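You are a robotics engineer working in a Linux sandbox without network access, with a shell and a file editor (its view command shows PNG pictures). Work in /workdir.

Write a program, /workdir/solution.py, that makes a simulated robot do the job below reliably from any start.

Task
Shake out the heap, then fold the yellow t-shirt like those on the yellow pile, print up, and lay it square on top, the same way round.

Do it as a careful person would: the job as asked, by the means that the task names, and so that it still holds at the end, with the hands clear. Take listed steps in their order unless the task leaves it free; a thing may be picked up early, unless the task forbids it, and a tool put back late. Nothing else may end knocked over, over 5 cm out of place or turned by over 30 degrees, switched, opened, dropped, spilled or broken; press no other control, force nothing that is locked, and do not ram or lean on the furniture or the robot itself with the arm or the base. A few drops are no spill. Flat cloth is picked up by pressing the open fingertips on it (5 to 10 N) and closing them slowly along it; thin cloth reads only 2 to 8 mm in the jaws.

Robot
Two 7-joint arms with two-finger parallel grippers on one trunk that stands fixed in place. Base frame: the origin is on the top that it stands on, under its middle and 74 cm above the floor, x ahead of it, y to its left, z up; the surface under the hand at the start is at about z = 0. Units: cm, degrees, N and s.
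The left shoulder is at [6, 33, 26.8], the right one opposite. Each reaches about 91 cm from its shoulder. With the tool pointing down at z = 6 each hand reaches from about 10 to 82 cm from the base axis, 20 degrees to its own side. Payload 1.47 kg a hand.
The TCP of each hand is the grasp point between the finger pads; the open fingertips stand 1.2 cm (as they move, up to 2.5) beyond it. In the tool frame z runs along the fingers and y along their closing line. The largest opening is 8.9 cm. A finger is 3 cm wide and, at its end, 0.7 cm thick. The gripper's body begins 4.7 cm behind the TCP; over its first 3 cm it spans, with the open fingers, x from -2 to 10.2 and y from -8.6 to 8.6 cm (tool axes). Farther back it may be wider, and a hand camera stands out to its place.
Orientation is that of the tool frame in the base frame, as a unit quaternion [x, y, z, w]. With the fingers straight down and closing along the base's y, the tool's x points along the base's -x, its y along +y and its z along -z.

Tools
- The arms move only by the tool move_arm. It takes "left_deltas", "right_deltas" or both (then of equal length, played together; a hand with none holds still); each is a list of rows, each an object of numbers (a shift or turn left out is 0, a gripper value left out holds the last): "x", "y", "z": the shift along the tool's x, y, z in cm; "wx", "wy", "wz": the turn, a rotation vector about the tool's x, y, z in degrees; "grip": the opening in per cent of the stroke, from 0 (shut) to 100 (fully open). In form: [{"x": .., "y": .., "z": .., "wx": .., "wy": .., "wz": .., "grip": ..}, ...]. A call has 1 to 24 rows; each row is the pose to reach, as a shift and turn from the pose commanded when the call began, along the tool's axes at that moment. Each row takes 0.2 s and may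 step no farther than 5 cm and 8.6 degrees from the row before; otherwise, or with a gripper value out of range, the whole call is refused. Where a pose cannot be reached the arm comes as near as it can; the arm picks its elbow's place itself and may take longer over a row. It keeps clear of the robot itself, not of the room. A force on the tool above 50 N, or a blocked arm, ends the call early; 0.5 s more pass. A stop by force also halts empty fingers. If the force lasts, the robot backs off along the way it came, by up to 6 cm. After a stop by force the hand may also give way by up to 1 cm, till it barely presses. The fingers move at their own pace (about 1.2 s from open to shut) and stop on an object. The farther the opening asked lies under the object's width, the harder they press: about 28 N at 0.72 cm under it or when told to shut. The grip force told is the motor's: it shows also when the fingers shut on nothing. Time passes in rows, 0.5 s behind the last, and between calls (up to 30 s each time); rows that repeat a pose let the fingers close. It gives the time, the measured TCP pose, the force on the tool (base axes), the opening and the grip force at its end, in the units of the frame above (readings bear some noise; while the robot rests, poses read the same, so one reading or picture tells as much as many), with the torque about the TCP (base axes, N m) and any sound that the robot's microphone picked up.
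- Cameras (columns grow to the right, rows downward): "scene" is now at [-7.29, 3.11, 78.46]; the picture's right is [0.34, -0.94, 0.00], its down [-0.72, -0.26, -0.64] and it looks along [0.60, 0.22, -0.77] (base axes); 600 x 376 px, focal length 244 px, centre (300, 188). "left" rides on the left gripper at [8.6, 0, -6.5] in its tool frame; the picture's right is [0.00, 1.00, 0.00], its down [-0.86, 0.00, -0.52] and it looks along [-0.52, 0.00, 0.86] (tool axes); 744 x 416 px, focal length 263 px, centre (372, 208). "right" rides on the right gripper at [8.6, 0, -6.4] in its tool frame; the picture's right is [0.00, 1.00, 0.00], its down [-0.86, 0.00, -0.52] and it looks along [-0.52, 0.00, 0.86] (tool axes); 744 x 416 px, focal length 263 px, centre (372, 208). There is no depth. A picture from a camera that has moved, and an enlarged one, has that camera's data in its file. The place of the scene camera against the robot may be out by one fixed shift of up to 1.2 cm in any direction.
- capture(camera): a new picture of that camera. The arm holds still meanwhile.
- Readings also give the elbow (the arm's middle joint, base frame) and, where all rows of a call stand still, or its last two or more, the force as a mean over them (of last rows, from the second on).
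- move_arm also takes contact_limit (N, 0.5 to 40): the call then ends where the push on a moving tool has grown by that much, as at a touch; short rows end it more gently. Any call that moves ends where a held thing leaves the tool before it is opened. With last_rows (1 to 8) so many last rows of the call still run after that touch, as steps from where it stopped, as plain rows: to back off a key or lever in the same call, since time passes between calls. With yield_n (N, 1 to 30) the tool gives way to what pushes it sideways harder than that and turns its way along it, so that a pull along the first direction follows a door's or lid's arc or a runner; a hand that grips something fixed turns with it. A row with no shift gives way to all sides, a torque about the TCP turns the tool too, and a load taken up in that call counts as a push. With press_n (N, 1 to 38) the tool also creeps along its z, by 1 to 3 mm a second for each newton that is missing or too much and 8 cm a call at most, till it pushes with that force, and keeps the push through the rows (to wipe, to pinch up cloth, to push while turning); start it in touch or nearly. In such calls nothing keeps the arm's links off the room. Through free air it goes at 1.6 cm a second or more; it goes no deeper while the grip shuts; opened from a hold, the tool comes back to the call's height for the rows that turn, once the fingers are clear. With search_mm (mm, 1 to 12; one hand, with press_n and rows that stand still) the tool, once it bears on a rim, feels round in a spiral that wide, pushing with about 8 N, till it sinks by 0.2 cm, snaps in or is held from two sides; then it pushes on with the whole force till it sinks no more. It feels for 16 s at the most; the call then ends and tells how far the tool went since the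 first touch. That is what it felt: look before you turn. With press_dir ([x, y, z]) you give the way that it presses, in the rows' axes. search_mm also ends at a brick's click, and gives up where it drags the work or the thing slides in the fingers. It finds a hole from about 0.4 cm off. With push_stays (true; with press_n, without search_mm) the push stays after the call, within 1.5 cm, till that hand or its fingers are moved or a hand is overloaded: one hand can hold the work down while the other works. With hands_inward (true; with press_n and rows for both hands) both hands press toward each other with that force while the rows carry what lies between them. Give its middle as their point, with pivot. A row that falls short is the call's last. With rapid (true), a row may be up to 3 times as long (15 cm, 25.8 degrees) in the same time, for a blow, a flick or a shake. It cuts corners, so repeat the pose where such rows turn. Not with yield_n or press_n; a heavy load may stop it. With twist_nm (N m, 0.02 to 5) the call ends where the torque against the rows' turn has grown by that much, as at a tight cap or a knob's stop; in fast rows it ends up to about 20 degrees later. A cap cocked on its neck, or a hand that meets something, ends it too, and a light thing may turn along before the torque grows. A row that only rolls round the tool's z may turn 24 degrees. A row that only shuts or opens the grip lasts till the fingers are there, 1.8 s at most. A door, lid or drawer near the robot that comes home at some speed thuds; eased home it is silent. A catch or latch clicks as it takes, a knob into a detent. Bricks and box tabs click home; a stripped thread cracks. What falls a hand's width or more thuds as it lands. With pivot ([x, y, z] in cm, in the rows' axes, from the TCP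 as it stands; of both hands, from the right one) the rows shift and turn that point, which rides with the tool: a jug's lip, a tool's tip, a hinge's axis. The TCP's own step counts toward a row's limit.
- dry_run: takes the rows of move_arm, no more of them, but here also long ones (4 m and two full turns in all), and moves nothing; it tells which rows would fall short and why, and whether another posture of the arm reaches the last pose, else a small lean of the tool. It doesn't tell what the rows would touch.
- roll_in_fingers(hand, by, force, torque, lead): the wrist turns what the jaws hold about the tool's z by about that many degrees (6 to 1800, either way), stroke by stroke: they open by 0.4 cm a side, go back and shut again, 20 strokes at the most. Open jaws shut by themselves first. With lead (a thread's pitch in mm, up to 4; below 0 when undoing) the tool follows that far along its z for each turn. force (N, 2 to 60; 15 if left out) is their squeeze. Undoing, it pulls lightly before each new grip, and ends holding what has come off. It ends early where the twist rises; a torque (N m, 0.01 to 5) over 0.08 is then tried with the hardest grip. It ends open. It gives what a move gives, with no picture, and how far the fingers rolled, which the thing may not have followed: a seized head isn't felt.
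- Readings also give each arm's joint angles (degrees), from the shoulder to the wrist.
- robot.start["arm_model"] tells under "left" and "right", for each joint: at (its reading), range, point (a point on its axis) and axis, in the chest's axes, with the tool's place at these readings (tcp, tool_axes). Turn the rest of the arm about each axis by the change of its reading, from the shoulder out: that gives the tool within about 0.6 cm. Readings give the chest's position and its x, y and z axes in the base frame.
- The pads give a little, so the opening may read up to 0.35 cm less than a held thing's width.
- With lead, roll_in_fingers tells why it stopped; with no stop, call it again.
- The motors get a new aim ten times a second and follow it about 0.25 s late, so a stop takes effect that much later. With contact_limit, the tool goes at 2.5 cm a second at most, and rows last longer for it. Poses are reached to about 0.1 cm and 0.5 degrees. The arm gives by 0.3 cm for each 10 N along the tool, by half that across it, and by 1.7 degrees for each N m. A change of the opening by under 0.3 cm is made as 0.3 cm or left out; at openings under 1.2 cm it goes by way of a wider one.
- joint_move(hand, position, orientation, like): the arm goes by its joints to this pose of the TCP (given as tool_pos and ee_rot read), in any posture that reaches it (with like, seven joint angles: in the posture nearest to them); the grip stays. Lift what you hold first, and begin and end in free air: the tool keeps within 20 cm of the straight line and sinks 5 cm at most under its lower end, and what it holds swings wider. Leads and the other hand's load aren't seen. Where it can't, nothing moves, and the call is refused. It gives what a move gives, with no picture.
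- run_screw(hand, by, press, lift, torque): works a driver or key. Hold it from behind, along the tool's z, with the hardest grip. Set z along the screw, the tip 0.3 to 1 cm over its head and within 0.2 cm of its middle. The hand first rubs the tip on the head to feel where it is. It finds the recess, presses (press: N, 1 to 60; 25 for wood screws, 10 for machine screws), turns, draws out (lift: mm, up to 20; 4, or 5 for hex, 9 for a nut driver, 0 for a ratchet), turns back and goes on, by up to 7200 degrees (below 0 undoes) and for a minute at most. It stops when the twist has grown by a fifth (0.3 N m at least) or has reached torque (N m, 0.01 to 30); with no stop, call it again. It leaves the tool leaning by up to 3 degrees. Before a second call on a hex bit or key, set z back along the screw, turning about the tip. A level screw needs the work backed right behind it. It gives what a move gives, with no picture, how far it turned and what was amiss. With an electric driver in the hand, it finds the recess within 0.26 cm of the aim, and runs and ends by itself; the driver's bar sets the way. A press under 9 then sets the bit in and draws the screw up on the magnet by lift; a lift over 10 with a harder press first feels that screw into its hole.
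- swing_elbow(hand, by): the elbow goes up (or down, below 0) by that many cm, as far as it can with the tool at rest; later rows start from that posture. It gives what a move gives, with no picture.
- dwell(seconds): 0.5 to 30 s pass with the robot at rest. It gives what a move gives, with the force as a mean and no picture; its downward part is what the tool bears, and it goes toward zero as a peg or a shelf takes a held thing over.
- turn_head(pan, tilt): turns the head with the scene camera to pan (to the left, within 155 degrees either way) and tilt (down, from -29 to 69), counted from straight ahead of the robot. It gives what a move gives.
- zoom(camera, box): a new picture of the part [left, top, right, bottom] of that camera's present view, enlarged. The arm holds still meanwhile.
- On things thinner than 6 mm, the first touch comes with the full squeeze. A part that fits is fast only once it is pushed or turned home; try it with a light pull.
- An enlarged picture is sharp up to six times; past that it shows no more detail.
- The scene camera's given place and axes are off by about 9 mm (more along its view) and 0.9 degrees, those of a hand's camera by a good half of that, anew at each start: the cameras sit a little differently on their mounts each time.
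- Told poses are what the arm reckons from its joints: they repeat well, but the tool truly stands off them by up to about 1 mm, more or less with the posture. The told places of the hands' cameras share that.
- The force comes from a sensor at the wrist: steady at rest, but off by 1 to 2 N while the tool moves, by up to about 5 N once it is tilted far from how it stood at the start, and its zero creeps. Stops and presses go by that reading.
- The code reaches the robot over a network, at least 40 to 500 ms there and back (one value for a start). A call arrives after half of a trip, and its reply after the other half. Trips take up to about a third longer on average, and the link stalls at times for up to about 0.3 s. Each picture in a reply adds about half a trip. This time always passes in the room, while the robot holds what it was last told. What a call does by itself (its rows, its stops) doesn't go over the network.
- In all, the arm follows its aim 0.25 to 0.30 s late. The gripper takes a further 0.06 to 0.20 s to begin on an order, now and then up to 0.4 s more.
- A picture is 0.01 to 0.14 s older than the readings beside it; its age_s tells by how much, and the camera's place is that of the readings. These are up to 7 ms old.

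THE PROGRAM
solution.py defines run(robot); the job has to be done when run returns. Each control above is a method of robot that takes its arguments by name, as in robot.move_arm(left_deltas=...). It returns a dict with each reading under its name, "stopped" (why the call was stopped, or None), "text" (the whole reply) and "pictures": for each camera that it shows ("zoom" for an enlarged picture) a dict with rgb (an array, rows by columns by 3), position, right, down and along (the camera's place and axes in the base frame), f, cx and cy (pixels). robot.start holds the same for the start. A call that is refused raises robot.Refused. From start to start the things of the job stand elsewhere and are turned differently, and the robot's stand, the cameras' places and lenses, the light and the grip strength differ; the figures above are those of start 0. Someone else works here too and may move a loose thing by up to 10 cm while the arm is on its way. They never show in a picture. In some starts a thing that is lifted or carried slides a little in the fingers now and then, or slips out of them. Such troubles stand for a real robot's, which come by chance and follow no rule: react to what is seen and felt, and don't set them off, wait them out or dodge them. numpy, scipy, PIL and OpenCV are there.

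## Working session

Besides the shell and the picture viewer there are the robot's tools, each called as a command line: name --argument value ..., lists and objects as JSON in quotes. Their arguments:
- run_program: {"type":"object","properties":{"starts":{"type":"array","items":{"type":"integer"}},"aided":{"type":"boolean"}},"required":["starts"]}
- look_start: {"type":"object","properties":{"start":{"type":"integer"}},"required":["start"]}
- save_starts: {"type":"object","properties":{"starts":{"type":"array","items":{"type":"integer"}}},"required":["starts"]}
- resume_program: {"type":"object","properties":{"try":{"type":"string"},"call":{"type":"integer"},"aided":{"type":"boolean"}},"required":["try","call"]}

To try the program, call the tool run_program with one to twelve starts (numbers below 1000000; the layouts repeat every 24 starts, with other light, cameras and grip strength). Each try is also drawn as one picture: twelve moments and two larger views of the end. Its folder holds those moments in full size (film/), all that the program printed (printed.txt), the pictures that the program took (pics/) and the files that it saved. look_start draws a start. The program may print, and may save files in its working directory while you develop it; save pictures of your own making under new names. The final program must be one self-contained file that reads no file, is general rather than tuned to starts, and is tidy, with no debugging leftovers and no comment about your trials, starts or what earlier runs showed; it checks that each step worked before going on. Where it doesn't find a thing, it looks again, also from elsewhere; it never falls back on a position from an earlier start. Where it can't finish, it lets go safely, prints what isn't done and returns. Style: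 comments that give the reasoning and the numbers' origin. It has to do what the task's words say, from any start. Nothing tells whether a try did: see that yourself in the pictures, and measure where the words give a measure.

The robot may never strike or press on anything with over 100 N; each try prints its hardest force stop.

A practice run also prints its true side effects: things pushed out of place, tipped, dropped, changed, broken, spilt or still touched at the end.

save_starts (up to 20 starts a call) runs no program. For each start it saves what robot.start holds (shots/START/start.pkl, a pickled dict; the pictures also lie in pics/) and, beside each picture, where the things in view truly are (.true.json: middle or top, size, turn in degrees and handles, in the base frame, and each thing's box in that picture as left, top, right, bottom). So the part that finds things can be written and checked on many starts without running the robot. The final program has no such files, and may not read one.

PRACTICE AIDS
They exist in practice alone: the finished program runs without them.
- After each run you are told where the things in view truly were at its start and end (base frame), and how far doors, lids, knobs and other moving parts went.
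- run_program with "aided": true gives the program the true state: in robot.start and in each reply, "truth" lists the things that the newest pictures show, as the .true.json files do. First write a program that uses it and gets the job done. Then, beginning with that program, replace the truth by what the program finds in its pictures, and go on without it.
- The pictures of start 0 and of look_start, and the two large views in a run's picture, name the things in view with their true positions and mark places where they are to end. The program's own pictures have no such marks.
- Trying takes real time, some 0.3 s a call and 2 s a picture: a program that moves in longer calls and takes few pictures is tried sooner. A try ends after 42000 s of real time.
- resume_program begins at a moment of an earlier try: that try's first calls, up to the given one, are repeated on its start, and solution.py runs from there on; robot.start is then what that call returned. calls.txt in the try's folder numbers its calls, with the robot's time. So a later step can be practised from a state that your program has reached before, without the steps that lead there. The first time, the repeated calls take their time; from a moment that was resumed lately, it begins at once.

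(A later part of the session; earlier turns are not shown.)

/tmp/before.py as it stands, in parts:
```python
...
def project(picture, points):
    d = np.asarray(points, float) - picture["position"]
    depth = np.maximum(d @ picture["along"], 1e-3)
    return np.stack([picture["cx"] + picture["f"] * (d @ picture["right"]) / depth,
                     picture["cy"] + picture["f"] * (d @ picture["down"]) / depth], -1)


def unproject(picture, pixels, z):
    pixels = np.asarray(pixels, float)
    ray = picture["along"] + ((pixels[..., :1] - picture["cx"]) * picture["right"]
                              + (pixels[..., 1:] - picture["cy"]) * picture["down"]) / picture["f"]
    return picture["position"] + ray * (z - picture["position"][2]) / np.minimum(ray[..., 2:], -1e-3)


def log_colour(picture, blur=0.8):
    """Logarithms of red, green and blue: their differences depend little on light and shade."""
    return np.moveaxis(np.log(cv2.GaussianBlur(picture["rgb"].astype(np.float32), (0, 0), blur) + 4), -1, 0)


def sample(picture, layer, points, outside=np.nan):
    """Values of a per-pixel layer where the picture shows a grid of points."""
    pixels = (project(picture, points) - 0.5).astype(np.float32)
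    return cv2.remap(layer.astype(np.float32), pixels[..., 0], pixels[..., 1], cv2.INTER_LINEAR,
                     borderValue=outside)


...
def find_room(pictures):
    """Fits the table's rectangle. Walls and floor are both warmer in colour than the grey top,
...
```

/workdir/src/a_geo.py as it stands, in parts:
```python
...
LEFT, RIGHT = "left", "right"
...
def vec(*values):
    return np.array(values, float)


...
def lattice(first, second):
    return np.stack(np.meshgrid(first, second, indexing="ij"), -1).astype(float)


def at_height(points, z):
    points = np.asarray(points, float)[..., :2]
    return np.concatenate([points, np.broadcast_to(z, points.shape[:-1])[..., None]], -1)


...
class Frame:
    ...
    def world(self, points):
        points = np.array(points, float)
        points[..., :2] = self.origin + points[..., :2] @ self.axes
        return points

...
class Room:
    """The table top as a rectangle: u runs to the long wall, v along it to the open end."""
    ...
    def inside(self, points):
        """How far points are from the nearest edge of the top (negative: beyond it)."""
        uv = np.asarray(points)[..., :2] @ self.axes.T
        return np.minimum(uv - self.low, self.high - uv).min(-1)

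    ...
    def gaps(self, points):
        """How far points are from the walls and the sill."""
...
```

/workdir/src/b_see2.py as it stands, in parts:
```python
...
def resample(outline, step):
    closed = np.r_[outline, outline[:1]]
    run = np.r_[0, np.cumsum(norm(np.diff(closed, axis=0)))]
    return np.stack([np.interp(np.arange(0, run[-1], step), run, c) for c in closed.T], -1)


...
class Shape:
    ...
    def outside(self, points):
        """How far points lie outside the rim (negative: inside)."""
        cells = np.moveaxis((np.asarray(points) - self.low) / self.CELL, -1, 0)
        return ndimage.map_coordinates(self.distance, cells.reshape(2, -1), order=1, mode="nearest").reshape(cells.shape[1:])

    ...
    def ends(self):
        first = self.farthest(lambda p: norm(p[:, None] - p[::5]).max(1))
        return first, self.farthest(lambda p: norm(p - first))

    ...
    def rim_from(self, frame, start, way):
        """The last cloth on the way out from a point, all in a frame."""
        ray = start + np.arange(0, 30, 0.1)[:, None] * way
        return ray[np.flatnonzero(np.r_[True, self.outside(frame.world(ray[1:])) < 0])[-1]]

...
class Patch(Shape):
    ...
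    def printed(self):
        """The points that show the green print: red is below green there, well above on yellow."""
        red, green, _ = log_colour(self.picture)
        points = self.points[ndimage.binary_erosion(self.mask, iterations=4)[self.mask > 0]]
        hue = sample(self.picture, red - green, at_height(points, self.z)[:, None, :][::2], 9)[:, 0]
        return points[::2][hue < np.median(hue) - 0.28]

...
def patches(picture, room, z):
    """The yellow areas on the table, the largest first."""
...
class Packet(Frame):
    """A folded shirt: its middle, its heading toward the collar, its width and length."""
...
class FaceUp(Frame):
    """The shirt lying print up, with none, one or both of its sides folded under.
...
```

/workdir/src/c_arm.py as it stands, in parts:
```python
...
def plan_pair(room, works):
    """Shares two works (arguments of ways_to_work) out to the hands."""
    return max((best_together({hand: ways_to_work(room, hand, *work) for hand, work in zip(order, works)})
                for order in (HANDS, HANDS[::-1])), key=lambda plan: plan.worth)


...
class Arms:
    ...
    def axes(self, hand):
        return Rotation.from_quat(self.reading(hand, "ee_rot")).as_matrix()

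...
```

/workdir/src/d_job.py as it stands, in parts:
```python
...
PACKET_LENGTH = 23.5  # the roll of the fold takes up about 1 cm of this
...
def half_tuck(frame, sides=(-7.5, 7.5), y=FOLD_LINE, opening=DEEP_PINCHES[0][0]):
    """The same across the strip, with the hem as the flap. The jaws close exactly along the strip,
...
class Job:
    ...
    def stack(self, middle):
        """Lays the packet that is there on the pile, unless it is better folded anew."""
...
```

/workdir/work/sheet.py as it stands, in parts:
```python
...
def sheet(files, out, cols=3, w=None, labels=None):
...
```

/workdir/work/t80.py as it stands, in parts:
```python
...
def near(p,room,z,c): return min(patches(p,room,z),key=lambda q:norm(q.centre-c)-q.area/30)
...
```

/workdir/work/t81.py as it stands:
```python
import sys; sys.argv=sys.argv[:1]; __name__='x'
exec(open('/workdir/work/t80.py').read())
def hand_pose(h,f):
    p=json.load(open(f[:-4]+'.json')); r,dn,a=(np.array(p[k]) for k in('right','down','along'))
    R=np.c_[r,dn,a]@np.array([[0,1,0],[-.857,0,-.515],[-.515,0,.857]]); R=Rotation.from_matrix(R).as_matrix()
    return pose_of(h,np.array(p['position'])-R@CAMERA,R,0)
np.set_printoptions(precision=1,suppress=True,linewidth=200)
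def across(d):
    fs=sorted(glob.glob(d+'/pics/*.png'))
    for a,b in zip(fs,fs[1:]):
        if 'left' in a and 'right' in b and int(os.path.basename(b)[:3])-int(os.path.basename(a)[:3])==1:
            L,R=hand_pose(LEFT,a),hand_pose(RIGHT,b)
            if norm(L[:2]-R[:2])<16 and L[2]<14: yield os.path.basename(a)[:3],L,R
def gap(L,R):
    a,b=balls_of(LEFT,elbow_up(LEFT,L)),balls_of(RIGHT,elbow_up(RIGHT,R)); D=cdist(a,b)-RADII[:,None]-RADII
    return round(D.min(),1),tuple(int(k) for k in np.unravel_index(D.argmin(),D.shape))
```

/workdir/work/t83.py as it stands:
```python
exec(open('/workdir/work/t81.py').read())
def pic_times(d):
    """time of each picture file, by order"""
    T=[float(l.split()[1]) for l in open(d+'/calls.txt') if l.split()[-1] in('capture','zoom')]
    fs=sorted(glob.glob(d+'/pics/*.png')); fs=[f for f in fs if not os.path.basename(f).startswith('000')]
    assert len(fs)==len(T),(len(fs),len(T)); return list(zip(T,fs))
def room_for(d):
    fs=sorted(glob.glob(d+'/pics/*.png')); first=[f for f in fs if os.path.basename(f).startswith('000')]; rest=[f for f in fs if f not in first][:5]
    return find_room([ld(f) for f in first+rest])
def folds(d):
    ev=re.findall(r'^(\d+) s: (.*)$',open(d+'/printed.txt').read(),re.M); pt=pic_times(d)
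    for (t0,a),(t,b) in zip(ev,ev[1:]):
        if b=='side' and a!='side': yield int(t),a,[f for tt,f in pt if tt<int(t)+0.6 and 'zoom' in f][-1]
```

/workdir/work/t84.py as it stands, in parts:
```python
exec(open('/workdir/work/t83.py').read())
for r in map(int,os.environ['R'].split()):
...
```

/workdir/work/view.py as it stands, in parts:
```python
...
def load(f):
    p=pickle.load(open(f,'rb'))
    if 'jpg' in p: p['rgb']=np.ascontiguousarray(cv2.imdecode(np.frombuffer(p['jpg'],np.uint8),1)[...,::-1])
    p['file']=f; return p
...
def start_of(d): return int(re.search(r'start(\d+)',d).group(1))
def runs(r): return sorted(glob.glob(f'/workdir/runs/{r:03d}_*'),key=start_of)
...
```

View /workdir/work/a.png

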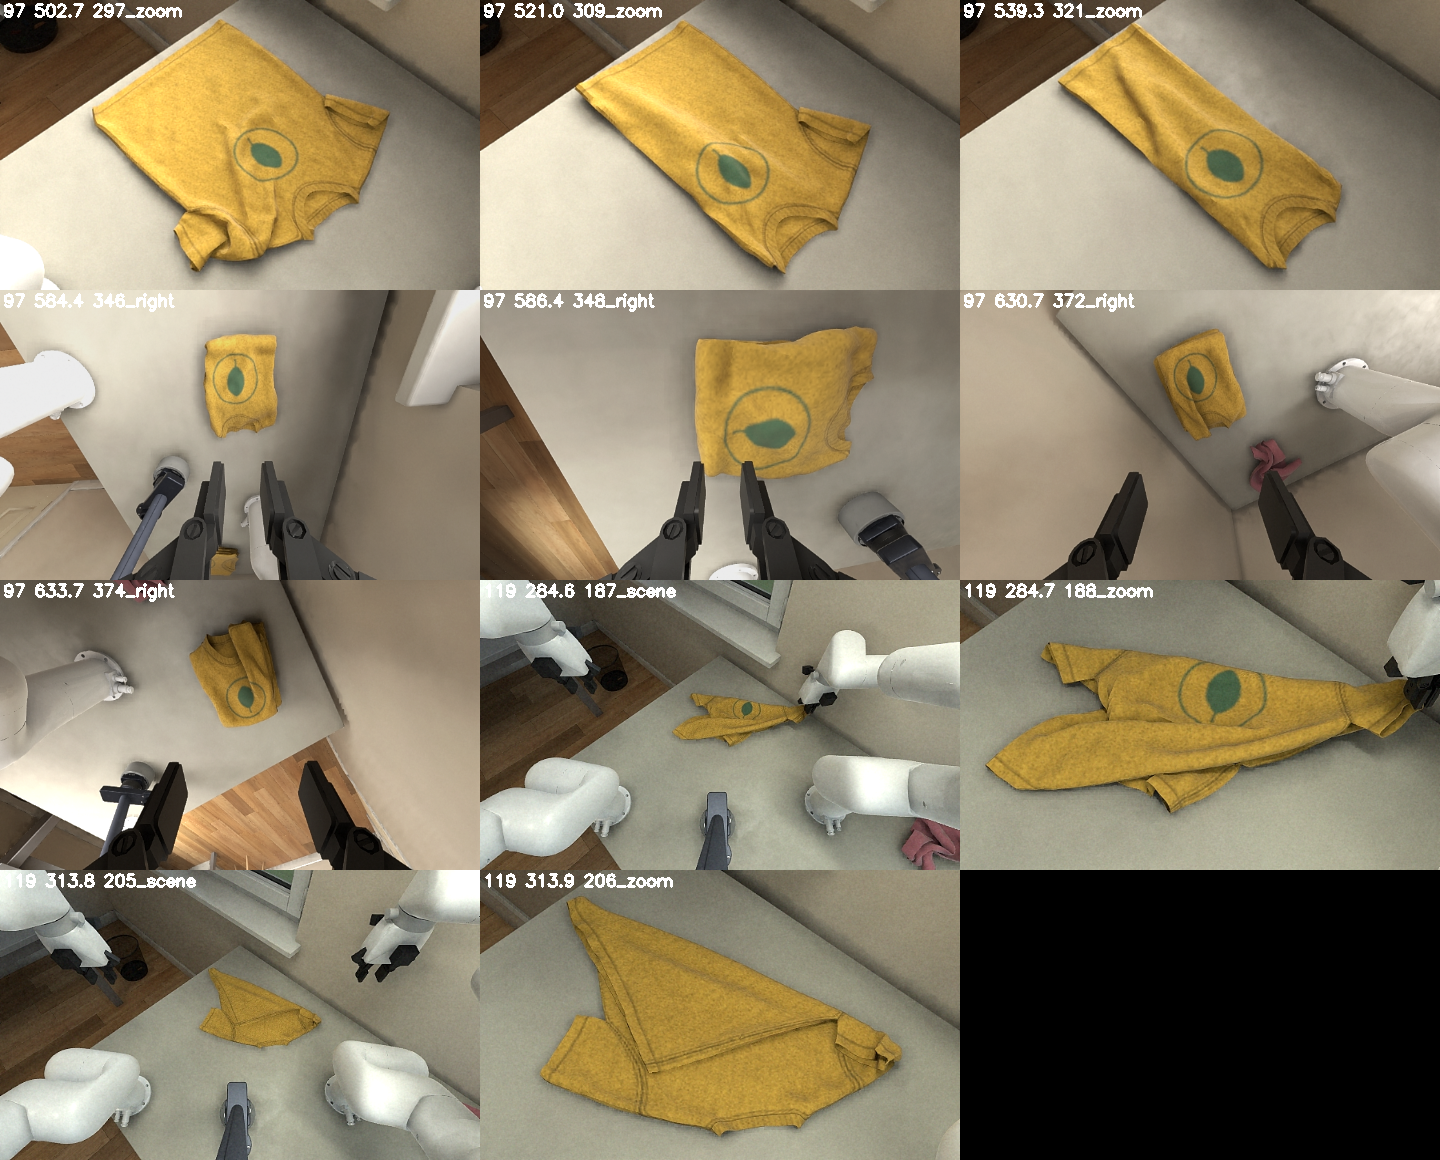

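```bash
cd /workdir; sed -i 's/tt<int(t)+0.6/tt<int(t)+2.0/' work/t83.py
cat > work/t85.py <<'E'
exec(open('/workdir/work/t83.py').read())
for r in map(int,os.environ['R'].split()):
  for d in runs(r):
    room=room_for(d); pt=pic_times(d)
    for t in re.findall(r'^(\d+) s: across$',open(d+'/printed.txt').read(),re.M):
        f=[f for tt,f in pt if tt<int(t)+2 and 'zoom' in f][-1]; pa=patches(ld(f),room,0.5)[0]; sh=FaceUp(pa); y=sh.neck-PACKET_LENGTH
        sides=[pa.rim_from(sh,vec(0,y),vec(k,0))[0] for k in(-1,1)]; p=plan_pair(room,half_tuck(sh,sides,y)); q=plan_pair(room,half_tuck(sh))
        print(r,start_of(d),t,'ACROSS',int(sh.angle),np.array(sides),round(y,1),f'worth {p.worth:.1f} room {p.room:.1f} nominal {q.worth:.1f} {q.room:.1f}',p.paths[LEFT][0],p.paths[RIGHT][0],gap(p.paths[LEFT][0],p.paths[RIGHT][0])[1],flush=True)
E
export OMP_NUM_THREADS=1; (R="19" python3 work/t84.py; R="18" python3 work/t84.py) > /tmp/a.txt 2>&1 & R="19 18" python3 work/t85.py > /tmp/b.txt 2>&1; wait; cat /tmp/a.txt /tmp/b.txt
```

```text
19 97 502 hem 297_zoom.png [52.7 19. ] -134 worth [ 3.   3.  -1.8] room [5.1 4.6 1.1]
19 98 356 hem 187_zoom.png [17.   5.1] 0 worth [ 2.9  2.5 -0.1] room [3.2 4.8 1.8]
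19 102 287 sleeves 176_zoom.png [55.2 15.7] -135 worth [ 3.   3.  -1.8] room [4.4 4.5 1.1]
19 102 523 hem 307_zoom.png [48.6 19.8] -120 worth [ 3.   3.  -0.9] room [3.  4.6 1.9]
19 103 764 hem 434_zoom.png [13.   1.7] 0 worth [ 3.   2.8 -0.2] room [3.6 3.8 1.7]
19 105 192 hem 119_zoom.png [16.3  1.2] 13 worth [ 3.   3.  -0.1] room [5.2 3.3 1.8]
19 106 345 hem 198_zoom.png [14. -1.] 9 worth [ 3.   2.6 -0.1] room [3.6 2.9 1.8]
19 107 251 hem 157_zoom.png [14.5  5.2] 0 worth [ 2.8  2.6 -0.1] room [3.7 5.1 1.7]
19 109 146 hem 092_zoom.png [ 20.  -16.6] 59 worth [ 2.   2.5 -2.7] room [3.6 3.  0.8]
19 110 240 hem 135_zoom.png [14.7 -2.6] 14 worth [3.  2.7 0. ] room [3.1 3.  1.9]
19 112 281 hem 168_zoom.png [30.7 14.6] -88 worth [ 0.3  2.2 -1.4] room [2.7 3.1 0.9]
19 117 360 hem 234_zoom.png [48.9 23.4] -118 worth [ 3.   3.  -0.9] room [5.  6.5 1.9]
19 117 676 hem 419_zoom.png [13.9 -1.9] 14 worth [ 3.   3.  -0.2] room [3.3 3.3 1.7]
19 119 159 sleeves 112_zoom.png [55.9 12.6] -142 worth [ 3.   3.  -1.8] room [4.  3.1 1.1]
19 119 459 sleeves 290_zoom.png [19.2  0.6] -6 worth [-10.9 -12.  -12.7] room [-1.  -1.5 -1. ]
19 119 722 sleeves 434_zoom.png [18.4  5.5] -14 worth [-2.1 -3.1 -6.5] room [ 0.8  0.3 -0.2]
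18 72 192 hem 126_zoom.png [17.2  2.1] 1 worth [ 2.8  3.  -0. ] room [4.5 3.3 1.8]
18 72 818 hem 466_zoom.png [17.2  6. ] -3 worth [ 3.   2.5 -0. ] room [3.  3.1 1.8]
18 75 175 hem 107_zoom.png [26.3 28.4] -75 worth [-0.9  0.8  0. ] room [1.1 1.3 1.9]
18 76 266 hem 166_zoom.png [22.7 20.4] -74 worth [ 0.3  2.1 -0.1] room [1.1 2.6 1.7]
18 77 176 hem 107_zoom.png [18.4 12.7] -14 worth [2.5 1.2 0. ] room [3.7 1.8 1.9]
18 80 157 hem 106_zoom.png [16.   2.7] 14 worth [ 2.9  2.9 -0. ] room [6.1 4.1 1.8]
18 80 400 hem 256_zoom.png [55.3 18. ] -166 worth [ 2.3  1.3 -1.8] room [3.5 2.5 1. ]
18 80 721 hem 443_zoom.png [15.5  3.8] 9 worth [ 2.9  2.9 -0.1] room [4.8 3.2 1.7]
18 84 305 hem 188_zoom.png [59.4 18.9] -166 worth [ 2.5  1.5 -0.5] room [4.8 3.1 1.4]
18 84 647 hem 386_zoom.png [19.7 21.7] -30 worth [ 0.8  1.  -1.8] room [1.3 3.5 1.1]
18 87 373 hem 218_zoom.png [17.7 -8.1] 27 worth [ 2.5  2.8 -1.8] room [4.6 2.8 1.1]
18 89 164 hem 106_zoom.png [ 43.8 -26.9] 104 worth [ 3.   3.  -0.3] room [7.2 5.5 3. ]
18 89 578 hem 350_zoom.png [ 45.8 -27.5] 105 worth [ 3.   3.  -0.9] room [6.  5.7 1.9]
18 91 219 sleeves 132_zoom.png [19.6  9.1] -30 worth [ 3.   2.5 -0.9] room [3.4 2.5 1.9]
18 92 175 hem 106_zoom.png [14.3  5.7] 9 worth [2.1 2.1 0. ] room [4.2 4.  1.8]
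18 92 615 hem 343_zoom.png [12.1  3. ] 13 worth [ 2.7  2.7 -0.9] room [3.2 3.2 1.9]
18 94 269 hem 159_zoom.png [17.5  7.3] 0 worth [ 2.5  2.1 -0. ] room [4.  4.5 1.8]
19 97 549 ACROSS -134 [-7.7  7.8] 21.2 worth -1.3 room 1.6 nominal -1.8 1.1 [ 34.6   8.2   2.6 -44.6   7.1  -7. ] [ 42.8   0.2   2.6 -44.6 -14.2  14.1] (20, 14)
19 98 418 ACROSS 1 [-7.2  7.4] 20.7 worth -0.5 room 1.4 nominal -0.0 1.8 [ 39.   11.6   2.6  91.1   0.3 -15. ] [ 39.2   1.    2.6 -88.9  -0.3  15. ] (22, 22)
19 102 337 ACROSS -136 [-7.6  8. ] 20.4 worth -0.8 room 0.9 nominal -1.8 1.1 [ 36.    5.7   2.6 -46.9   6.8  -7.3] [ 43.9  -2.8   2.6 -46.9 -10.3  10.9] (20, 14)
19 102 372 ACROSS -136 [-7.6  8.2] 20.6 worth -0.3 room 1.1 nominal -1.8 1.1 [ 35.9   5.8   2.6 -46.9   6.8  -7.3] [ 44.   -2.8   2.6 -46.9 -10.3  11. ] (20, 14)
19 102 572 ACROSS -122 [-7.7  8.3] 21.1 worth 0.4 room 1.7 nominal -1.0 1.8 [  32.2    5.6    2.6 -212.6    8.4   -5.4] [ 42.3  -0.8   2.6 -32.6 -12.6   8.1] (22, 22)
19 103 810 ACROSS 0 [-7.8  7.6] 19.2 worth 0.2 room 2.0 nominal -0.2 1.6 [ 31.3   7.    2.6  90.4   0.1 -15. ] [ 31.3  -4.4   2.6 -89.6  -0.1  15. ] (22, 22)
19 105 249 ACROSS 12 [-7.7  7.8] 20.0 worth 0.4 room 2.2 nominal -0.1 1.8 [ 34.5  10.8   2.6 102.8   3.3 -14.6] [ 37.   -0.4   2.6 -77.2  -3.3  14.6] (22, 22)
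19 106 403 ACROSS 10 [-7.8  7.8] 20.7 worth -0.2 room 1.2 nominal -0.3 1.6 [ 33.9   7.9   2.6 100.5   2.7 -14.7] [ 36.   -3.5   2.6 -79.5  -1.8   9.8] (22, 22)
19 107 301 ACROSS 0 [-7.8  7.9] 19.2 worth 0.6 room 2.4 nominal -0.1 1.7 [ 33.1  10.6   2.6  90.4   0.1 -15. ] [ 33.2  -1.1   2.6 -89.6  -0.1  15. ] (22, 22)
19 109 196 ACROSS 58 [-7.4  7.2] 20.7 worth -4.3 room 0.3 nominal -2.6 0.9 [ 25.6   4.1   2.6 -31.9  12.7  -7.9] [ 34.6  -1.5   2.6 -31.9 -12.7   7.9] (20, 22)
19 110 314 ACROSS 13 [-7.7  7.7] 20.8 worth -0.4 room 1.0 nominal -0.6 1.3 [ 34.    7.8   2.6 103.5   3.5 -14.6] [ 36.7  -3.3   2.6 -76.5  -2.3   9.7] (22, 22)
19 112 328 ACROSS -91 [-7.7  7.7] 19.9 worth -1.6 room 1.3 nominal -2.0 1.0 [ 37.1  -6.1   2.6  -1.5 -20.    0.5] [ 25.7  -5.8   2.6 178.5  10.   -0.3] (22, 22)
19 117 409 ACROSS -119 [-7.7  8.6] 20.9 worth 0.3 room 1.6 nominal -1.6 1.3 [  33.2    8.7    2.6 -209.6    8.7   -4.9] [ 43.9   2.6   2.6 -29.6 -13.    7.4] (22, 22)
19 117 729 ACROSS 14 [-7.6  7.8] 20.4 worth 0.1 room 1.9 nominal 0.0 1.9 [ 33.    8.2   2.6 104.6   3.8 -14.5] [ 35.8  -2.8   2.6 -75.4  -3.8  14.5] (22, 22)
19 119 213 ACROSS -142 [-7.3  8. ] 21.8 worth -1.5 room 1.4 nominal -1.8 1.1 [ 35.6   5.    2.6 -52.9   6.   -8. ] [ 42.4  -4.    2.6 -52.9 -12.1  15.9] (20, 14)
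19 119 770 ACROSS -13 [-7.8  7.8] 21.5 worth -13.6 room -1.2 nominal -8.4 -0.5 [ 41.    5.5   2.6  76.5  -3.5 -14.6] [38.3 -5.8  2.6 76.5 -0.   0. ] (22, 21)
19 119 799 ACROSS -13 [-7.6  7.9] 21.2 worth -14.2 room -1.3 nominal -9.9 -0.8 [ 41.2   5.5   2.6  76.9  -3.4 -14.6] [38.6 -5.7  2.6 76.9 -0.   0. ] (22, 21)
19 119 814 ACROSS -13 [-7.8  7.8] 21.6 worth -13.8 room -1.3 nominal -8.1 -0.4 [ 41.1   5.5   2.6  76.5  -3.5 -14.6] [38.4 -5.8  2.6 76.5 -0.   0. ] (22, 21)
18 72 234 ACROSS 0 [-8.   7.9] 19.6 worth 0.9 room 2.7 nominal -0.0 1.8 [ 36.6   8.7   2.6  90.4   0.1 -15. ] [ 36.6  -3.2   2.6 -89.6  -0.1  15. ] (22, 22)
18 72 868 ACROSS -2 [-8.   7.7] 20.6 worth 0.7 room 2.5 nominal -0.0 1.8 [ 38.1  10.8   2.6  87.4  -0.7 -15. ] [ 37.6  -0.8   2.6 -92.6   0.7  15. ] (22, 22)
18 75 226 ACROSS -74 [-7.6  7.9] 20.7 worth 0.6 room 2.4 nominal 0.0 1.9 [ 37.2  10.4   2.6  15.4 -14.5  -4. ] [ 26.2   7.3   2.6 195.4  14.5   4. ] (22, 22)
18 76 325 ACROSS -73 [-7.8  7.9] 21.7 worth 0.5 room 2.3 nominal -0.1 1.7 [ 34.4   1.3   2.6  16.9 -14.4  -4.4] [ 23.2  -2.1   2.6 196.9  14.4   4.4] (22, 22)
18 77 231 ACROSS -16 [-7.7  7.8] 21.1 worth 0.6 room 2.4 nominal 0.0 1.9 [ 40.3  12.8   2.6  73.1  -4.4 -14.4] [  36.9    1.8    2.6 -106.9    4.4   14.4] (22, 22)
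18 80 203 ACROSS 11 [-7.9  8.1] 19.8 worth 1.1 room 2.8 nominal -0.1 1.8 [ 33.7  13.3   2.6 101.2   2.9 -14.7] [ 36.1   1.5   2.6 -78.8  -2.9  14.7] (22, 22)
18 80 455 ACROSS -170 [-7.7  8.1] 19.8 worth -2.0 room 0.7 nominal -3.1 0.8 [ 35.   20.8   2.6 -80.2   1.7  -9.9] [ 37.    9.2   2.6 -80.2  -2.5  14.8] (20, 14)
18 80 779 ACROSS 6 [-7.7  7.8] 20.0 worth 0.2 room 2.0 nominal -0.1 1.7 [ 34.4  12.5   2.6  96.8   1.8 -14.9] [ 35.8   1.1   2.6 -83.2  -1.8  14.9] (22, 22)
18 84 360 ACROSS -170 [-7.6  8. ] 21.9 worth -0.1 room 1.2 nominal -0.4 1.4 [37.8 21.1  2.6 99.8  1.7 -9.9] [ 39.7   9.7   2.6 -80.2  -2.5  14.8] (22, 22)
18 84 698 ACROSS -31 [-7.7  8. ] 20.8 worth -0.4 room 1.0 nominal -1.8 1.1 [ 40.6  15.5   2.6  58.1  -7.9 -12.7] [34.4  5.5  2.6 58.1  5.3  8.5] (14, 20)
18 87 428 ACROSS 25 [-7.7  7.5] 20.4 worth -1.0 room 0.9 nominal -2.0 0.7 [ 33.8   5.8   2.6 115.1   4.2  -9.1] [ 38.5  -4.4   2.6 -64.9  -6.4  13.6] (22, 22)
18 89 202 ACROSS 102 [-7.6  8.2] 21.7 worth 0.1 room 1.5 nominal -0.2 3.1 [ 44.6  -4.9   2.6  12.4 -14.7  -3.2] [ 33.1  -7.4   2.6 192.4   9.8   2.1] (22, 22)
18 89 616 ACROSS 102 [-7.9  8.1] 21.6 worth 0.3 room 1.7 nominal -0.7 1.1 [ 47.2  -6.1   2.6  12.4 -14.7  -3.2] [ 35.5  -8.7   2.6 192.4   9.8   2.1] (22, 22)
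18 91 271 ACROSS -29 [-7.5  8.2] 20.4 worth 0.0 room 1.4 nominal -0.9 1.9 [ 39.9   3.6   2.6  60.8  -7.3 -13.1] [  34.1   -6.6    2.6 -119.2    4.9    8.7] (22, 22)
18 92 225 ACROSS 10 [-8.4  7.8] 19.6 worth 0.6 room 1.9 nominal 0.0 1.9 [ 32.4  14.9   2.6 100.9   1.9  -9.8] [ 34.7   3.    2.6 -79.1  -2.8  14.7] (22, 22)
18 92 665 ACROSS 11 [-7.8  8. ] 19.7 worth 0.1 room 1.5 nominal -0.9 1.9 [ 29.7  12.9   2.6 101.2   2.   -9.8] [ 32.    1.3   2.6 -78.8  -2.9  14.7] (22, 22)
18 94 322 ACROSS 0 [-7.3  7.6] 19.6 worth -0.2 room 1.7 nominal -0.0 1.8 [ 37.1  12.6   2.6  90.8   0.2 -15. ] [ 37.2   1.7   2.6 -89.2  -0.2  15. ] (22, 22)
```

```bash
cd /workdir; cat > work/t86.py <<'E'
exec(open('/workdir/work/t83.py').read())
import pickle
out=[]
PILE={}
for r in (17,18,19):
  for d in runs(r):
    txt=open(d+'/printed.txt').read(); ts=[int(t) for t in re.findall(r'^(\d+) s: pile$',txt,re.M)]
    if not ts: continue
    try: pt=pic_times(d)
    except AssertionError as e: print(d,e); continue
    room=room_for(d)
    for t in ts:
        fs=[f for tt,f in pt if t+3<tt<t+75 and 'right' in f][:2]; vs=[]
        for f in fs:
            p=ld(f)
            if p['position'][2]<40: continue
            c=unproject(p,vec(p['cx'],p['cy']-60),6.1)[:2]
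            try: pa=near(p,room,6.1,c); pk=Packet(pa)
            except Exception as e: print(r,start_of(d),t,repr(e)); continue
            vs.append((pa,pk.front))
        if len(vs)==2: out.append((f'{r}/{start_of(d)}@{t}',vs))
def pleat(self,front,sx,sy):
    grid=lattice(np.arange(-10,10,self.CELL),np.arange(-8,16,self.CELL)); x,y=np.moveaxis(grid,-1,0); P=front.world(grid)
    red,green,_=log_colour(self.picture,0.6)
    light=sample(self.picture,red,at_height(P,self.z),0)
    plain=(self.outside(P)<-3)&(abs(np.hypot(x,y)-5.4)>1.2)&(np.hypot(x,y/1.5)>3.2)
    slope=ndimage.gaussian_filter1d(light,sx,0,order=1)*plain
    return abs(ndimage.gaussian_filter(slope,(0.5,sy))).max()/self.CELL,light,plain
ims=[]
for n,vs in out:
    print(n,*[np.array([pleat(pa,f,sx,sy)[0] for pa,f in vs])*100 for sx,sy in((1,4),(1,8),(2,4),(2,8),(3,6))])
    for pa,f in vs[:1]:
        v,l,pl=pleat(pa,f,1,4); im=np.clip((l-np.median(l[pl]))*250+150,0,255)*(0.6+0.4*pl); im=cv2.resize(cv2.cvtColor(im.T[::-1].astype(np.uint8),cv2.COLOR_GRAY2BGR),None,fx=1.8,fy=1.8); cv2.putText(im,n,(1,12),0,0.45,(0,0,255),1); ims.append(im)
sheet(ims,'work/a.png',10,None,['']*len(ims))
E
python3 work/t86.py
python3 - <<'E'
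exec(open('/workdir/work/t83.py').read())
d='/workdir/runs/019_start119'; room=room_for(d); print(room.angle,room.low,room.high)
p=ld(d+'/pics/205_scene.png'); z=ld(d+'/pics/206_zoom.png'); pa=patches(z,room,0.5)[0]
for e in pa.ends(): print('tip',e,'uv',e@room.axes.T,'gaps',[round(float(room.gaps(np.r_[e,h])),1) for h in(3,17)])
im=cv2.resize(bgr(p),None,fx=2,fy=2); C=np.array([room.low,(room.high[0],room.low[1]),room.high,(room.low[0],room.high[1])])
for q in resample(C,2.0)@room.axes: cv2.circle(im,tuple((2*project(p,np.r_[q,0])).astype(int)),1,(0,0,255),-1)
for h in room.SILL_Z:
    for q in resample(np.array([room.high-(5,31),room.high-(-1,31),room.high-(-1,0),room.high-(5,0)]),1.0)@room.axes: cv2.circle(im,tuple((2*project(p,np.r_[q,h])).astype(int)),1,(255,0,0),-1)
cv2.imwrite('work/b.png',im)
E
```

```text
18 80 507 Trouble('no whole folded shirt with a print is in view')
18/72@909 [11.2 11.7] [7.3 7.4] [10.1  8.6] [6.7 6. ] [7.7 5.8]
18/75@277 [14.2 15.3] [ 9.9 10.7] [12.7 13.8] [ 9.  10.4] [ 9.6 10.9]
18/76@381 [12.9 15.8] [7.5 8.3] [7.6 9.1] [4.4 5.2] [6.6 5.3]
18/77@290 [10.8 17.4] [6.1 9.6] [ 9.1 10.5] [5.6 6.3] [6.6 7.5]
18/80@830 [10.5  9.2] [6.6 7.6] [7.9 6.4] [5. 5.] [8.3 4.4]
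18/84@417 [18.6 37.2] [12.  25.4] [14.2 26.9] [10.1 20.1] [ 9.8 17.4]
18/84@793 [17.6 26.5] [11.1 18.3] [14.6 20.8] [ 9.7 14.6] [ 6.3 13.4]
18/87@482 [ 7.7 12. ] [5.2 6.5] [9.7 9.5] [6.1 6. ] [6.3 6.3]
18/89@251 [14.  14.1] [10.2 11.2] [12.6 11.7] [9.1 9.2] [8.6 8.1]
18/89@661 [19.9 27.9] [11.6 17.1] [11.5 20.2] [ 7.5 12.4] [ 9.9 11.2]
18/91@323 [14.3 11.9] [9.  9.1] [14.3  8.3] [8.9 7.1] [6.7 6.9]
18/92@280 [41.8 35.5] [22.4 26.1] [30.9 20.6] [16.5 16.2] [16.6 10.7]
18/92@728 [30.7  8.8] [16.1  6.6] [26.4  5.6] [14.8  4.7] [17.2  5.9]
18/94@368 [11.3 11.8] [7.  9.1] [11.6 10. ] [7.5 6.7] [7. 7.]
19/97@602 [48.4 64.9] [30.4 46.1] [23.5 26.9] [15.  19.2] [ 9.  11.6]
19/98@470 [31.7  8.4] [23.9  4.7] [30.2  9.2] [24.2  5.9] [21.3  4.6]
19/102@619 [8.4 9.2] [4.8 5.8] [6.6 8.7] [4.  5.3] [6.  5.8]
19/103@855 [26.4 11.8] [15.2  8. ] [27.8  8.6] [16.2  5.9] [18.6  5.1]
19/105@319 [ 7.3 13.2] [4.1 9.8] [ 8.6 12.1] [5.4 8.8] [ 4.5 10. ]
19/106@467 [7.4 9.6] [4.6 5.6] [8.6 6.7] [5.3 4. ] [6.2 5. ]
19/107@349 [10.  12.9] [7.  9.5] [11.6  8.9] [7.4 6.5] [10.   5.8]
19/109@248 [11.1 11.4] [6.7 8.1] [12.5  8.9] [7.8 6.9] [6.4 7. ]
19/110@376 [ 9.1 12.8] [5.4 7.7] [ 9.5 12.7] [5.9 8.5] [4.9 7.3]
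19/112@384 [ 8.9 11.7] [6.6 8.7] [8.4 8.2] [5.3 6.2] [4.6 6.3]
19/117@458 [13.  16.4] [ 9.  10.2] [ 9.3 10.6] [6.6 6.9] [6.2 6.7]
19/117@788 [13.9 17.8] [ 7.8 10.5] [12.2 13.3] [7.5 9.1] [6.2 6.9]
-41.5 [-22. -70.] [58. 50.]
tip [64.6 13.8] uv [39.2 53.1] gaps [18.3, 13.8]
tip [ 37.6 -30.8] uv [48.6  1.8] gaps [9.4, 9.4]
```

View /workdir/work/a.png

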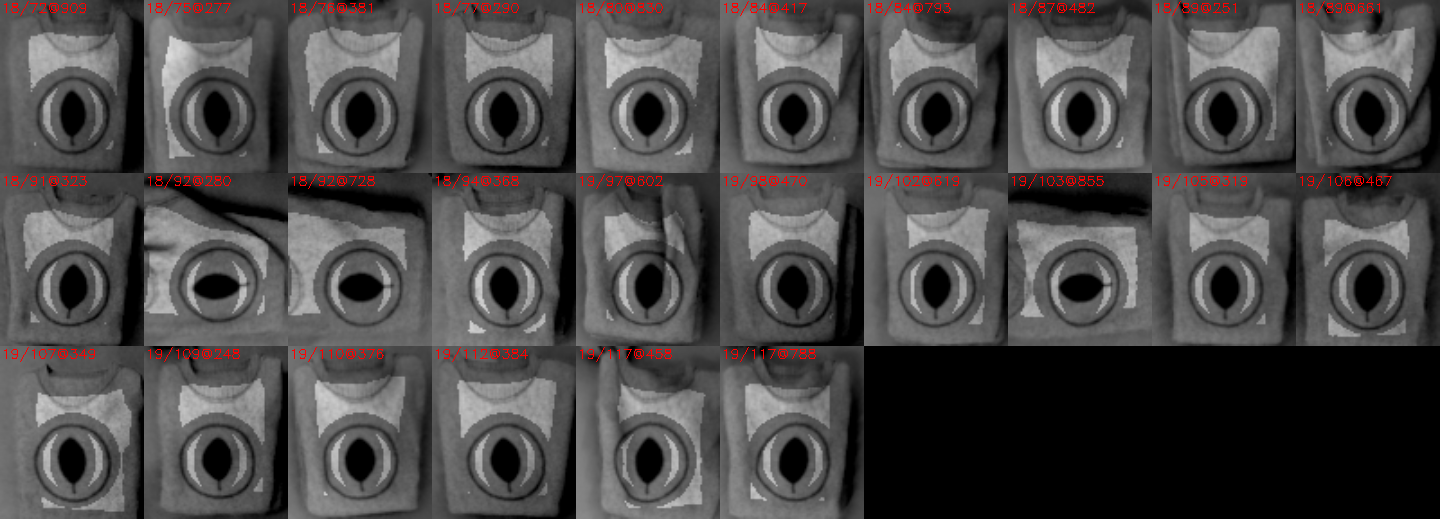

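View /workdir/work/b.png

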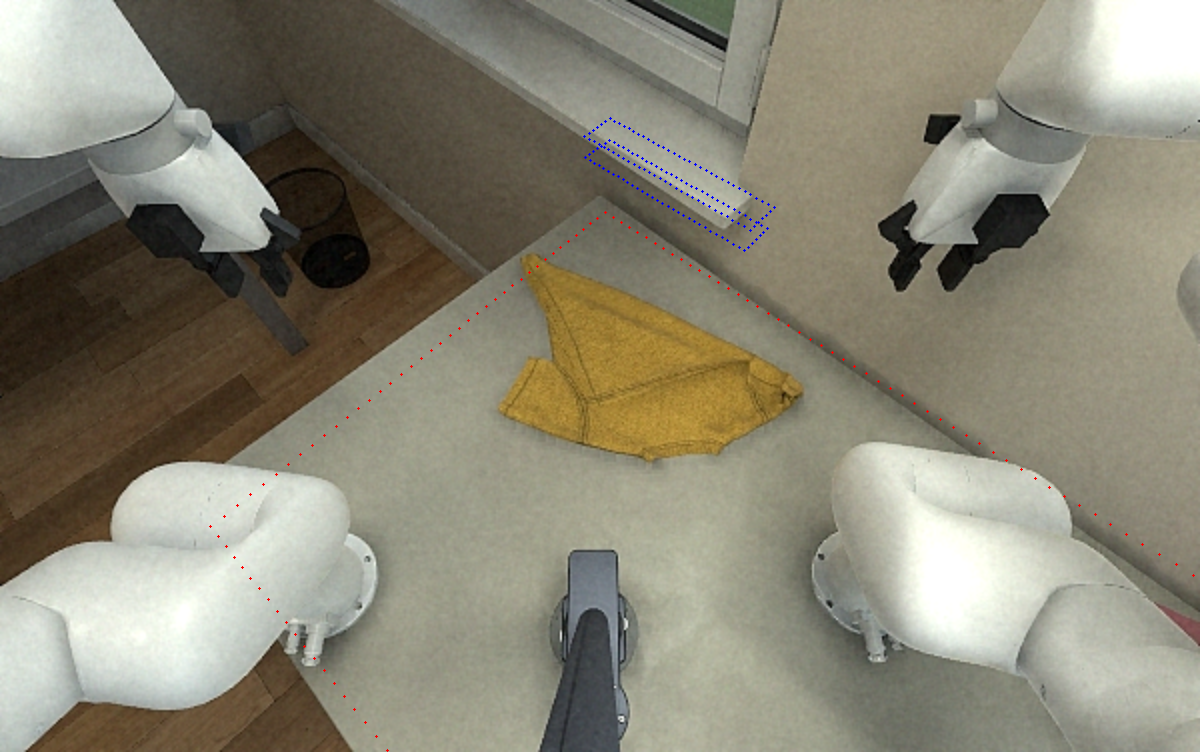

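```bash
cd /workdir; cat > work/t87.py <<'E'
exec(open('/workdir/work/t83.py').read())
import pickle,collections
def pics_for(d):
    fs=sorted(glob.glob(d+'/pics/*.png')); first=[f for f in fs if os.path.basename(f).startswith('000')]; rest=[f for f in fs if f not in first][:5]
    return [ld(f) for f in first+rest]
if __name__=='x' and os.environ.get('GO'):
  R=pickle.load(open('work/rooms24.pkl','rb')); print(type(R), list(R.items())[:2] if isinstance(R,dict) else R[:2])
  by=collections.defaultdict(list)
  for r in (16,17,18,19):
    for d in runs(r):
        if not os.path.isdir(d+'/pics'): continue
        m=room_for(d); by[start_of(d)%24].append(f'{start_of(d)}: {m.angle} {m.high[0]:.0f} {m.high[1]:.0f}')
  for k in sorted(by): print(k,R[k] if not isinstance(R[k],Room) else '', ' | '.join(by[k]))
E
GO=1 python3 work/t87.py; ls shots | wc -l; ls shots | tr '\n' ' '
```

```text
<class 'dict'> [(0, (np.float64(0.0), array([ -6., -69.]), array([74., 51.]))), (1, (np.float64(-45.5), array([-28., -68.]), array([52., 52.])))]
0 (np.float64(0.0), array([ -6., -69.]), array([74., 51.])) 0: 0.0 74 50 | 72: 0.0 73 51
1 (np.float64(-45.5), array([-28., -68.]), array([52., 52.])) 1: -43.5 53 51 | 73: -46.0 54 52 | 97: -45.5 54 52
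2 (np.float64(0.0), array([ -8., -69.]), array([72., 51.])) 50: 0.0 74 52 | 98: 0.0 74 52
3 (np.float64(-45.5), array([-27., -68.]), array([53., 52.])) 3: -45.0 53 52 | 75: -44.5 53 52
4 (np.float64(-44.5), array([-26., -70.]), array([54., 50.])) 4: -45.5 54 51 | 76: -45.5 53 51
5 (np.float64(0.0), array([ -7., -78.]), array([73., 42.])) 5: 0.0 74 42 | 77: 0.0 73 41
6 (np.float64(-45.0), array([-26., -69.]), array([54., 51.])) 54: -44.5 53 52 | 102: -45.0 54 52
7 (np.float64(-1.5), array([-12., -71.]), array([68., 49.])) 55: 0.0 68 47 | 103: 0.0 68 47
8 (np.float64(-44.5), array([-25., -57.]), array([55., 63.])) 8: -45.5 54 62 | 80: -45.0 53 61
9 (np.float64(-45.5), array([-27., -62.]), array([53., 58.])) 57: -44.0 54 56 | 105: -44.5 54 56
10 (np.float64(-46.0), array([-28., -68.]), array([52., 52.])) 58: -45.5 54 53 | 106: -45.0 54 52
11 (np.float64(1.0), array([ -6., -69.]), array([74., 51.])) 59: 0.0 73 51 | 107: 0.0 73 52
12 (np.float64(-44.5), array([-26., -58.]), array([54., 62.])) 12: -44.5 54 62 | 84: -46.0 53 63
13 (np.float64(0.0), array([-22., -74.]), array([58., 46.])) 13: 0.0 58 47 | 61: 1.0 58 47 | 109: 0.0 59 47
14 (np.float64(-44.5), array([-26., -59.]), array([54., 61.])) 62: -44.5 55 63 | 110: -46.0 53 61
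15 (np.float64(-45.5), array([-27., -67.]), array([53., 53.])) 15: -44.5 54 52 | 87: -45.5 53 52
16 (np.float64(1.0), array([-21., -75.]), array([59., 45.])) 64: 0.0 59 46 | 112: 0.0 58 47
17 (np.float64(0.5), array([-16., -79.]), array([64., 41.])) 17: 0.0 64 41 | 89: 0.0 64 41
18 (np.float64(0.0), array([ -7., -78.]), array([73., 42.])) 66: 0.0 73 41
19 (np.float64(1.5), array([ -7., -79.]), array([73., 41.])) 91: 0.0 73 42
20 (np.float64(0.5), array([-11., -73.]), array([69., 47.])) 20: 0.0 70 47 | 92: 0.0 68 46
21 (np.float64(-44.0), array([-27., -69.]), array([53., 51.])) 69: -46.0 53 53 | 117: -45.0 54 53
22 (np.float64(-0.5), array([ -6., -77.]), array([74., 43.])) 22: 0.5 72 43 | 94: 0.0 73 43
23 (np.float64(-44.0), array([-26., -69.]), array([54., 51.])) 71: -44.5 53 52 | 119: -41.5 58 50
28
0 1 10 11 12 13 14 15 16 17 18 19 2 20 21 22 23 24 25 26 27 3 4 5 6 7 8 9 
```

```bash
cd /workdir; cat > work/t88.py <<'E'
exec(open('/workdir/work/t87.py').read())
ims=[]
for d in ('runs/019_start119','runs/017_start71'):
    ps=pics_for('/workdir/'+d)
    print(d,[os.path.basename(p['file']) for p in ps])
    for sub in (ps[:3],ps[3:],ps[5:],ps,[p for p in ps if 'scene' in p['file']],[p for p in ps if 'scene' not in p['file']]):
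        m=find_room(sub); print(len(sub),m.angle,m.high)
    ticks=np.arange(-110.0,110.5); grid=np.stack(np.meshgrid(ticks,ticks,[0.0],indexing='ij'),-1)[:,:,0]
    true=Room(-45,(-26.5,-68),(53.5,52))
    for p in ps:
        red,_,blue=log_colour(p,1.0); w=cv2.GaussianBlur(sample(p,red-blue,grid),(5,5),1.0); im=np.clip(np.nan_to_num((w-np.nanmedian(w[true.inside(grid)>3]))*500+100),0,255).astype(np.uint8)
        im=cv2.cvtColor(cv2.resize(im[::-1,::-1][20:190,30:215],None,fx=2,fy=2),cv2.COLOR_GRAY2BGR)
        C=np.array([true.low,(true.high[0],true.low[1]),true.high,(true.low[0],true.high[1])])
        for q in resample(C,4.0)@true.axes: cv2.circle(im,(int((110-q[1]-30)*2),int((110-q[0]-20)*2)),0,(0,0,255),-1)
        cv2.putText(im,d[-3:]+' '+os.path.basename(p['file']),(2,14),0,0.5,(0,255,255),1); ims.append(im)
sheet(ims,'work/a.png',4,None,['']*len(ims))
E
python3 work/t88.py
```

```text
runs/019_start119 ['000_left.png', '000_right.png', '000_scene.png', '002_left.png', '003_right.png', '006_scene.png', '008_scene.png', '010_scene.png']
3 -46.0 [56. 51.]
5 -43.0 [59. 54.]
3 -46.0 [57. 49.]
8 -41.5 [58. 50.]
4 -45.5 [57. 56.]
4 -46.0 [52. 51.]
runs/017_start71 ['000_left.png', '000_right.png', '000_scene.png', '008_left.png', '009_right.png', '011_scene.png', '013_scene.png', '015_scene.png']
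3 -44.5 [53. 51.]
5 -43.5 [52. 52.]
3 -44.0 [52. 52.]
8 -44.5 [53. 52.]
4 -44.5 [52. 52.]
4 -45.0 [53. 51.]
```

View /workdir/work/a.png

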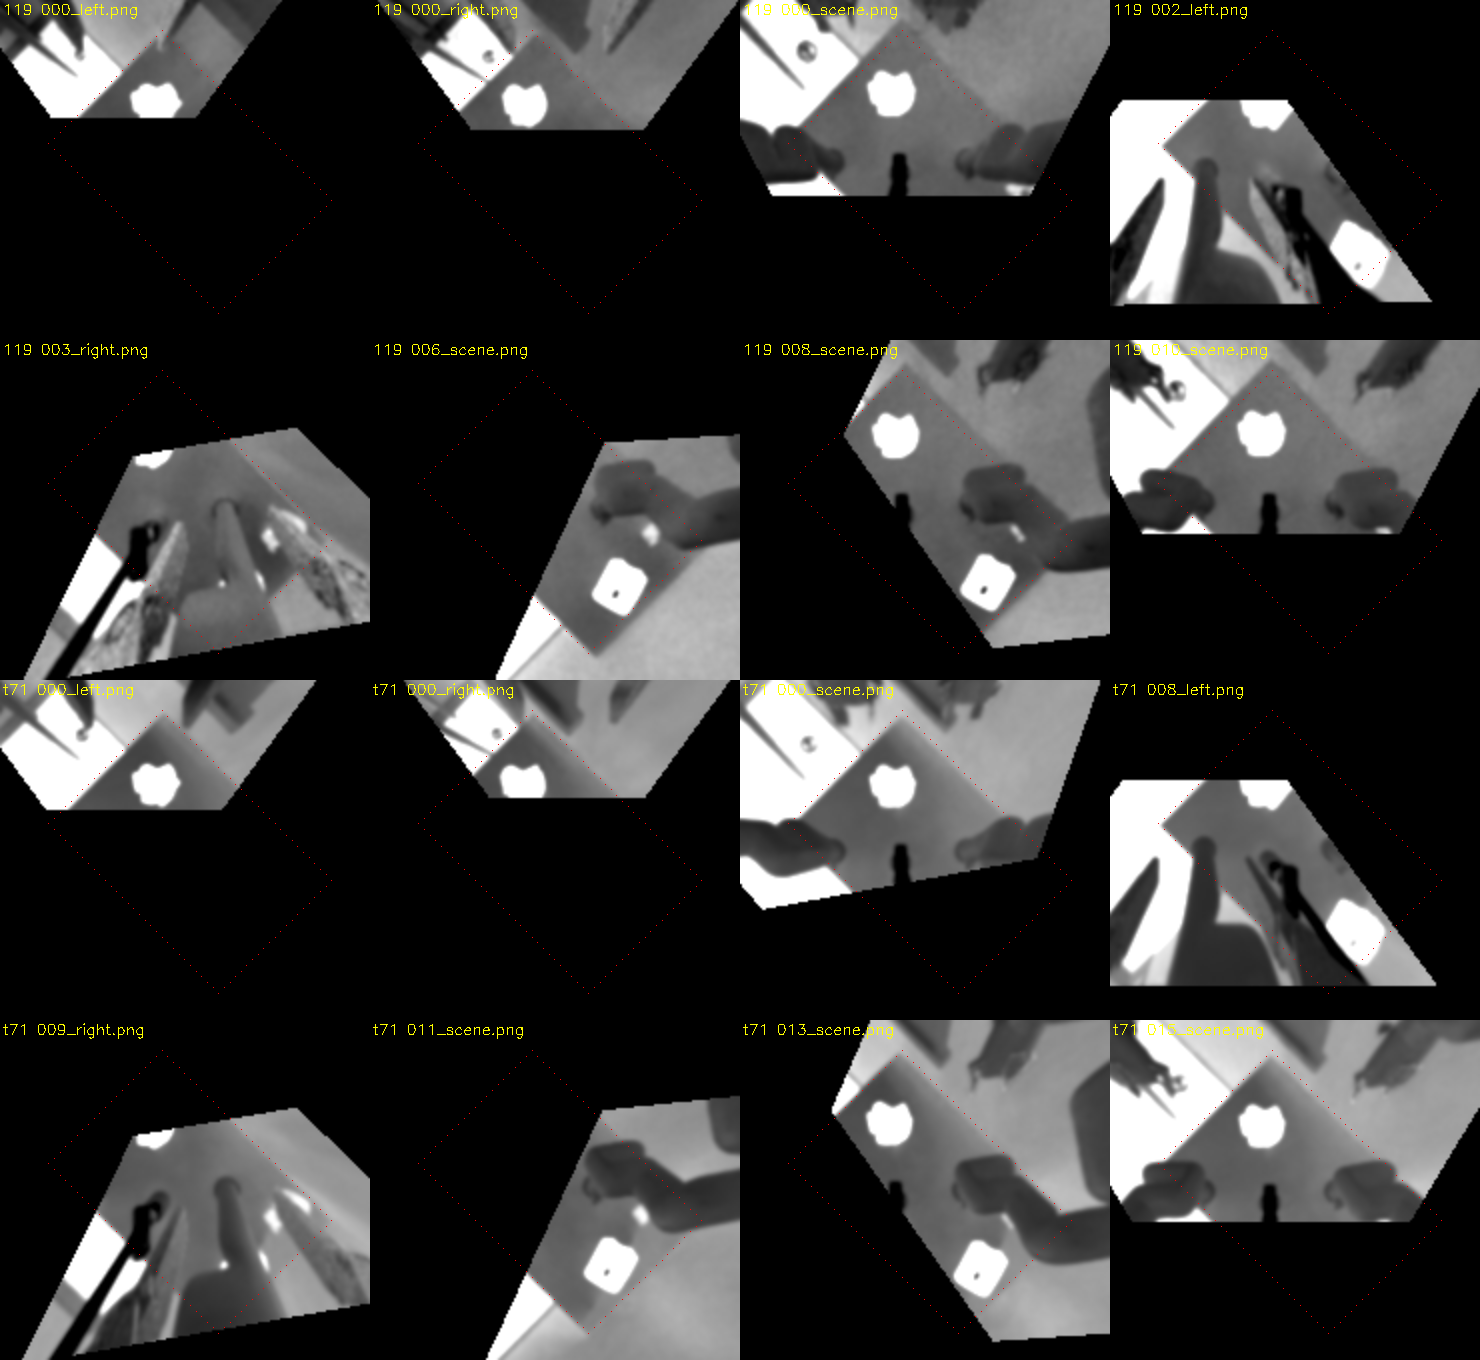

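```bash
cd /workdir; head -12 /tmp/a.txt; sed -i 's/for r in (16,17,18,19) for d in runs(r)/for r in (16,17,18,19) for d in runs(r)/; s/^import inspect//' work/t89.py; grep -n "runs" work/t89.py | cut -c1-120
```

```text
Traceback (most recent call last):
  File "/workdir/work/t89.py", line 3, in <module>
    src=open('/workdir/src/b_see.py').read(); src=src[src.index('def find_room'):src.index('def yellow_mask')]
                                                                                 ~~~~~~~~~^^^^^^^^^^^^^^^^^^^
ValueError: substring not found
10:part=int(os.environ['P']); ds=[d for r in (16,17,18,19) for d in runs(r) if os.path.isdir(d+'/pics')]
```

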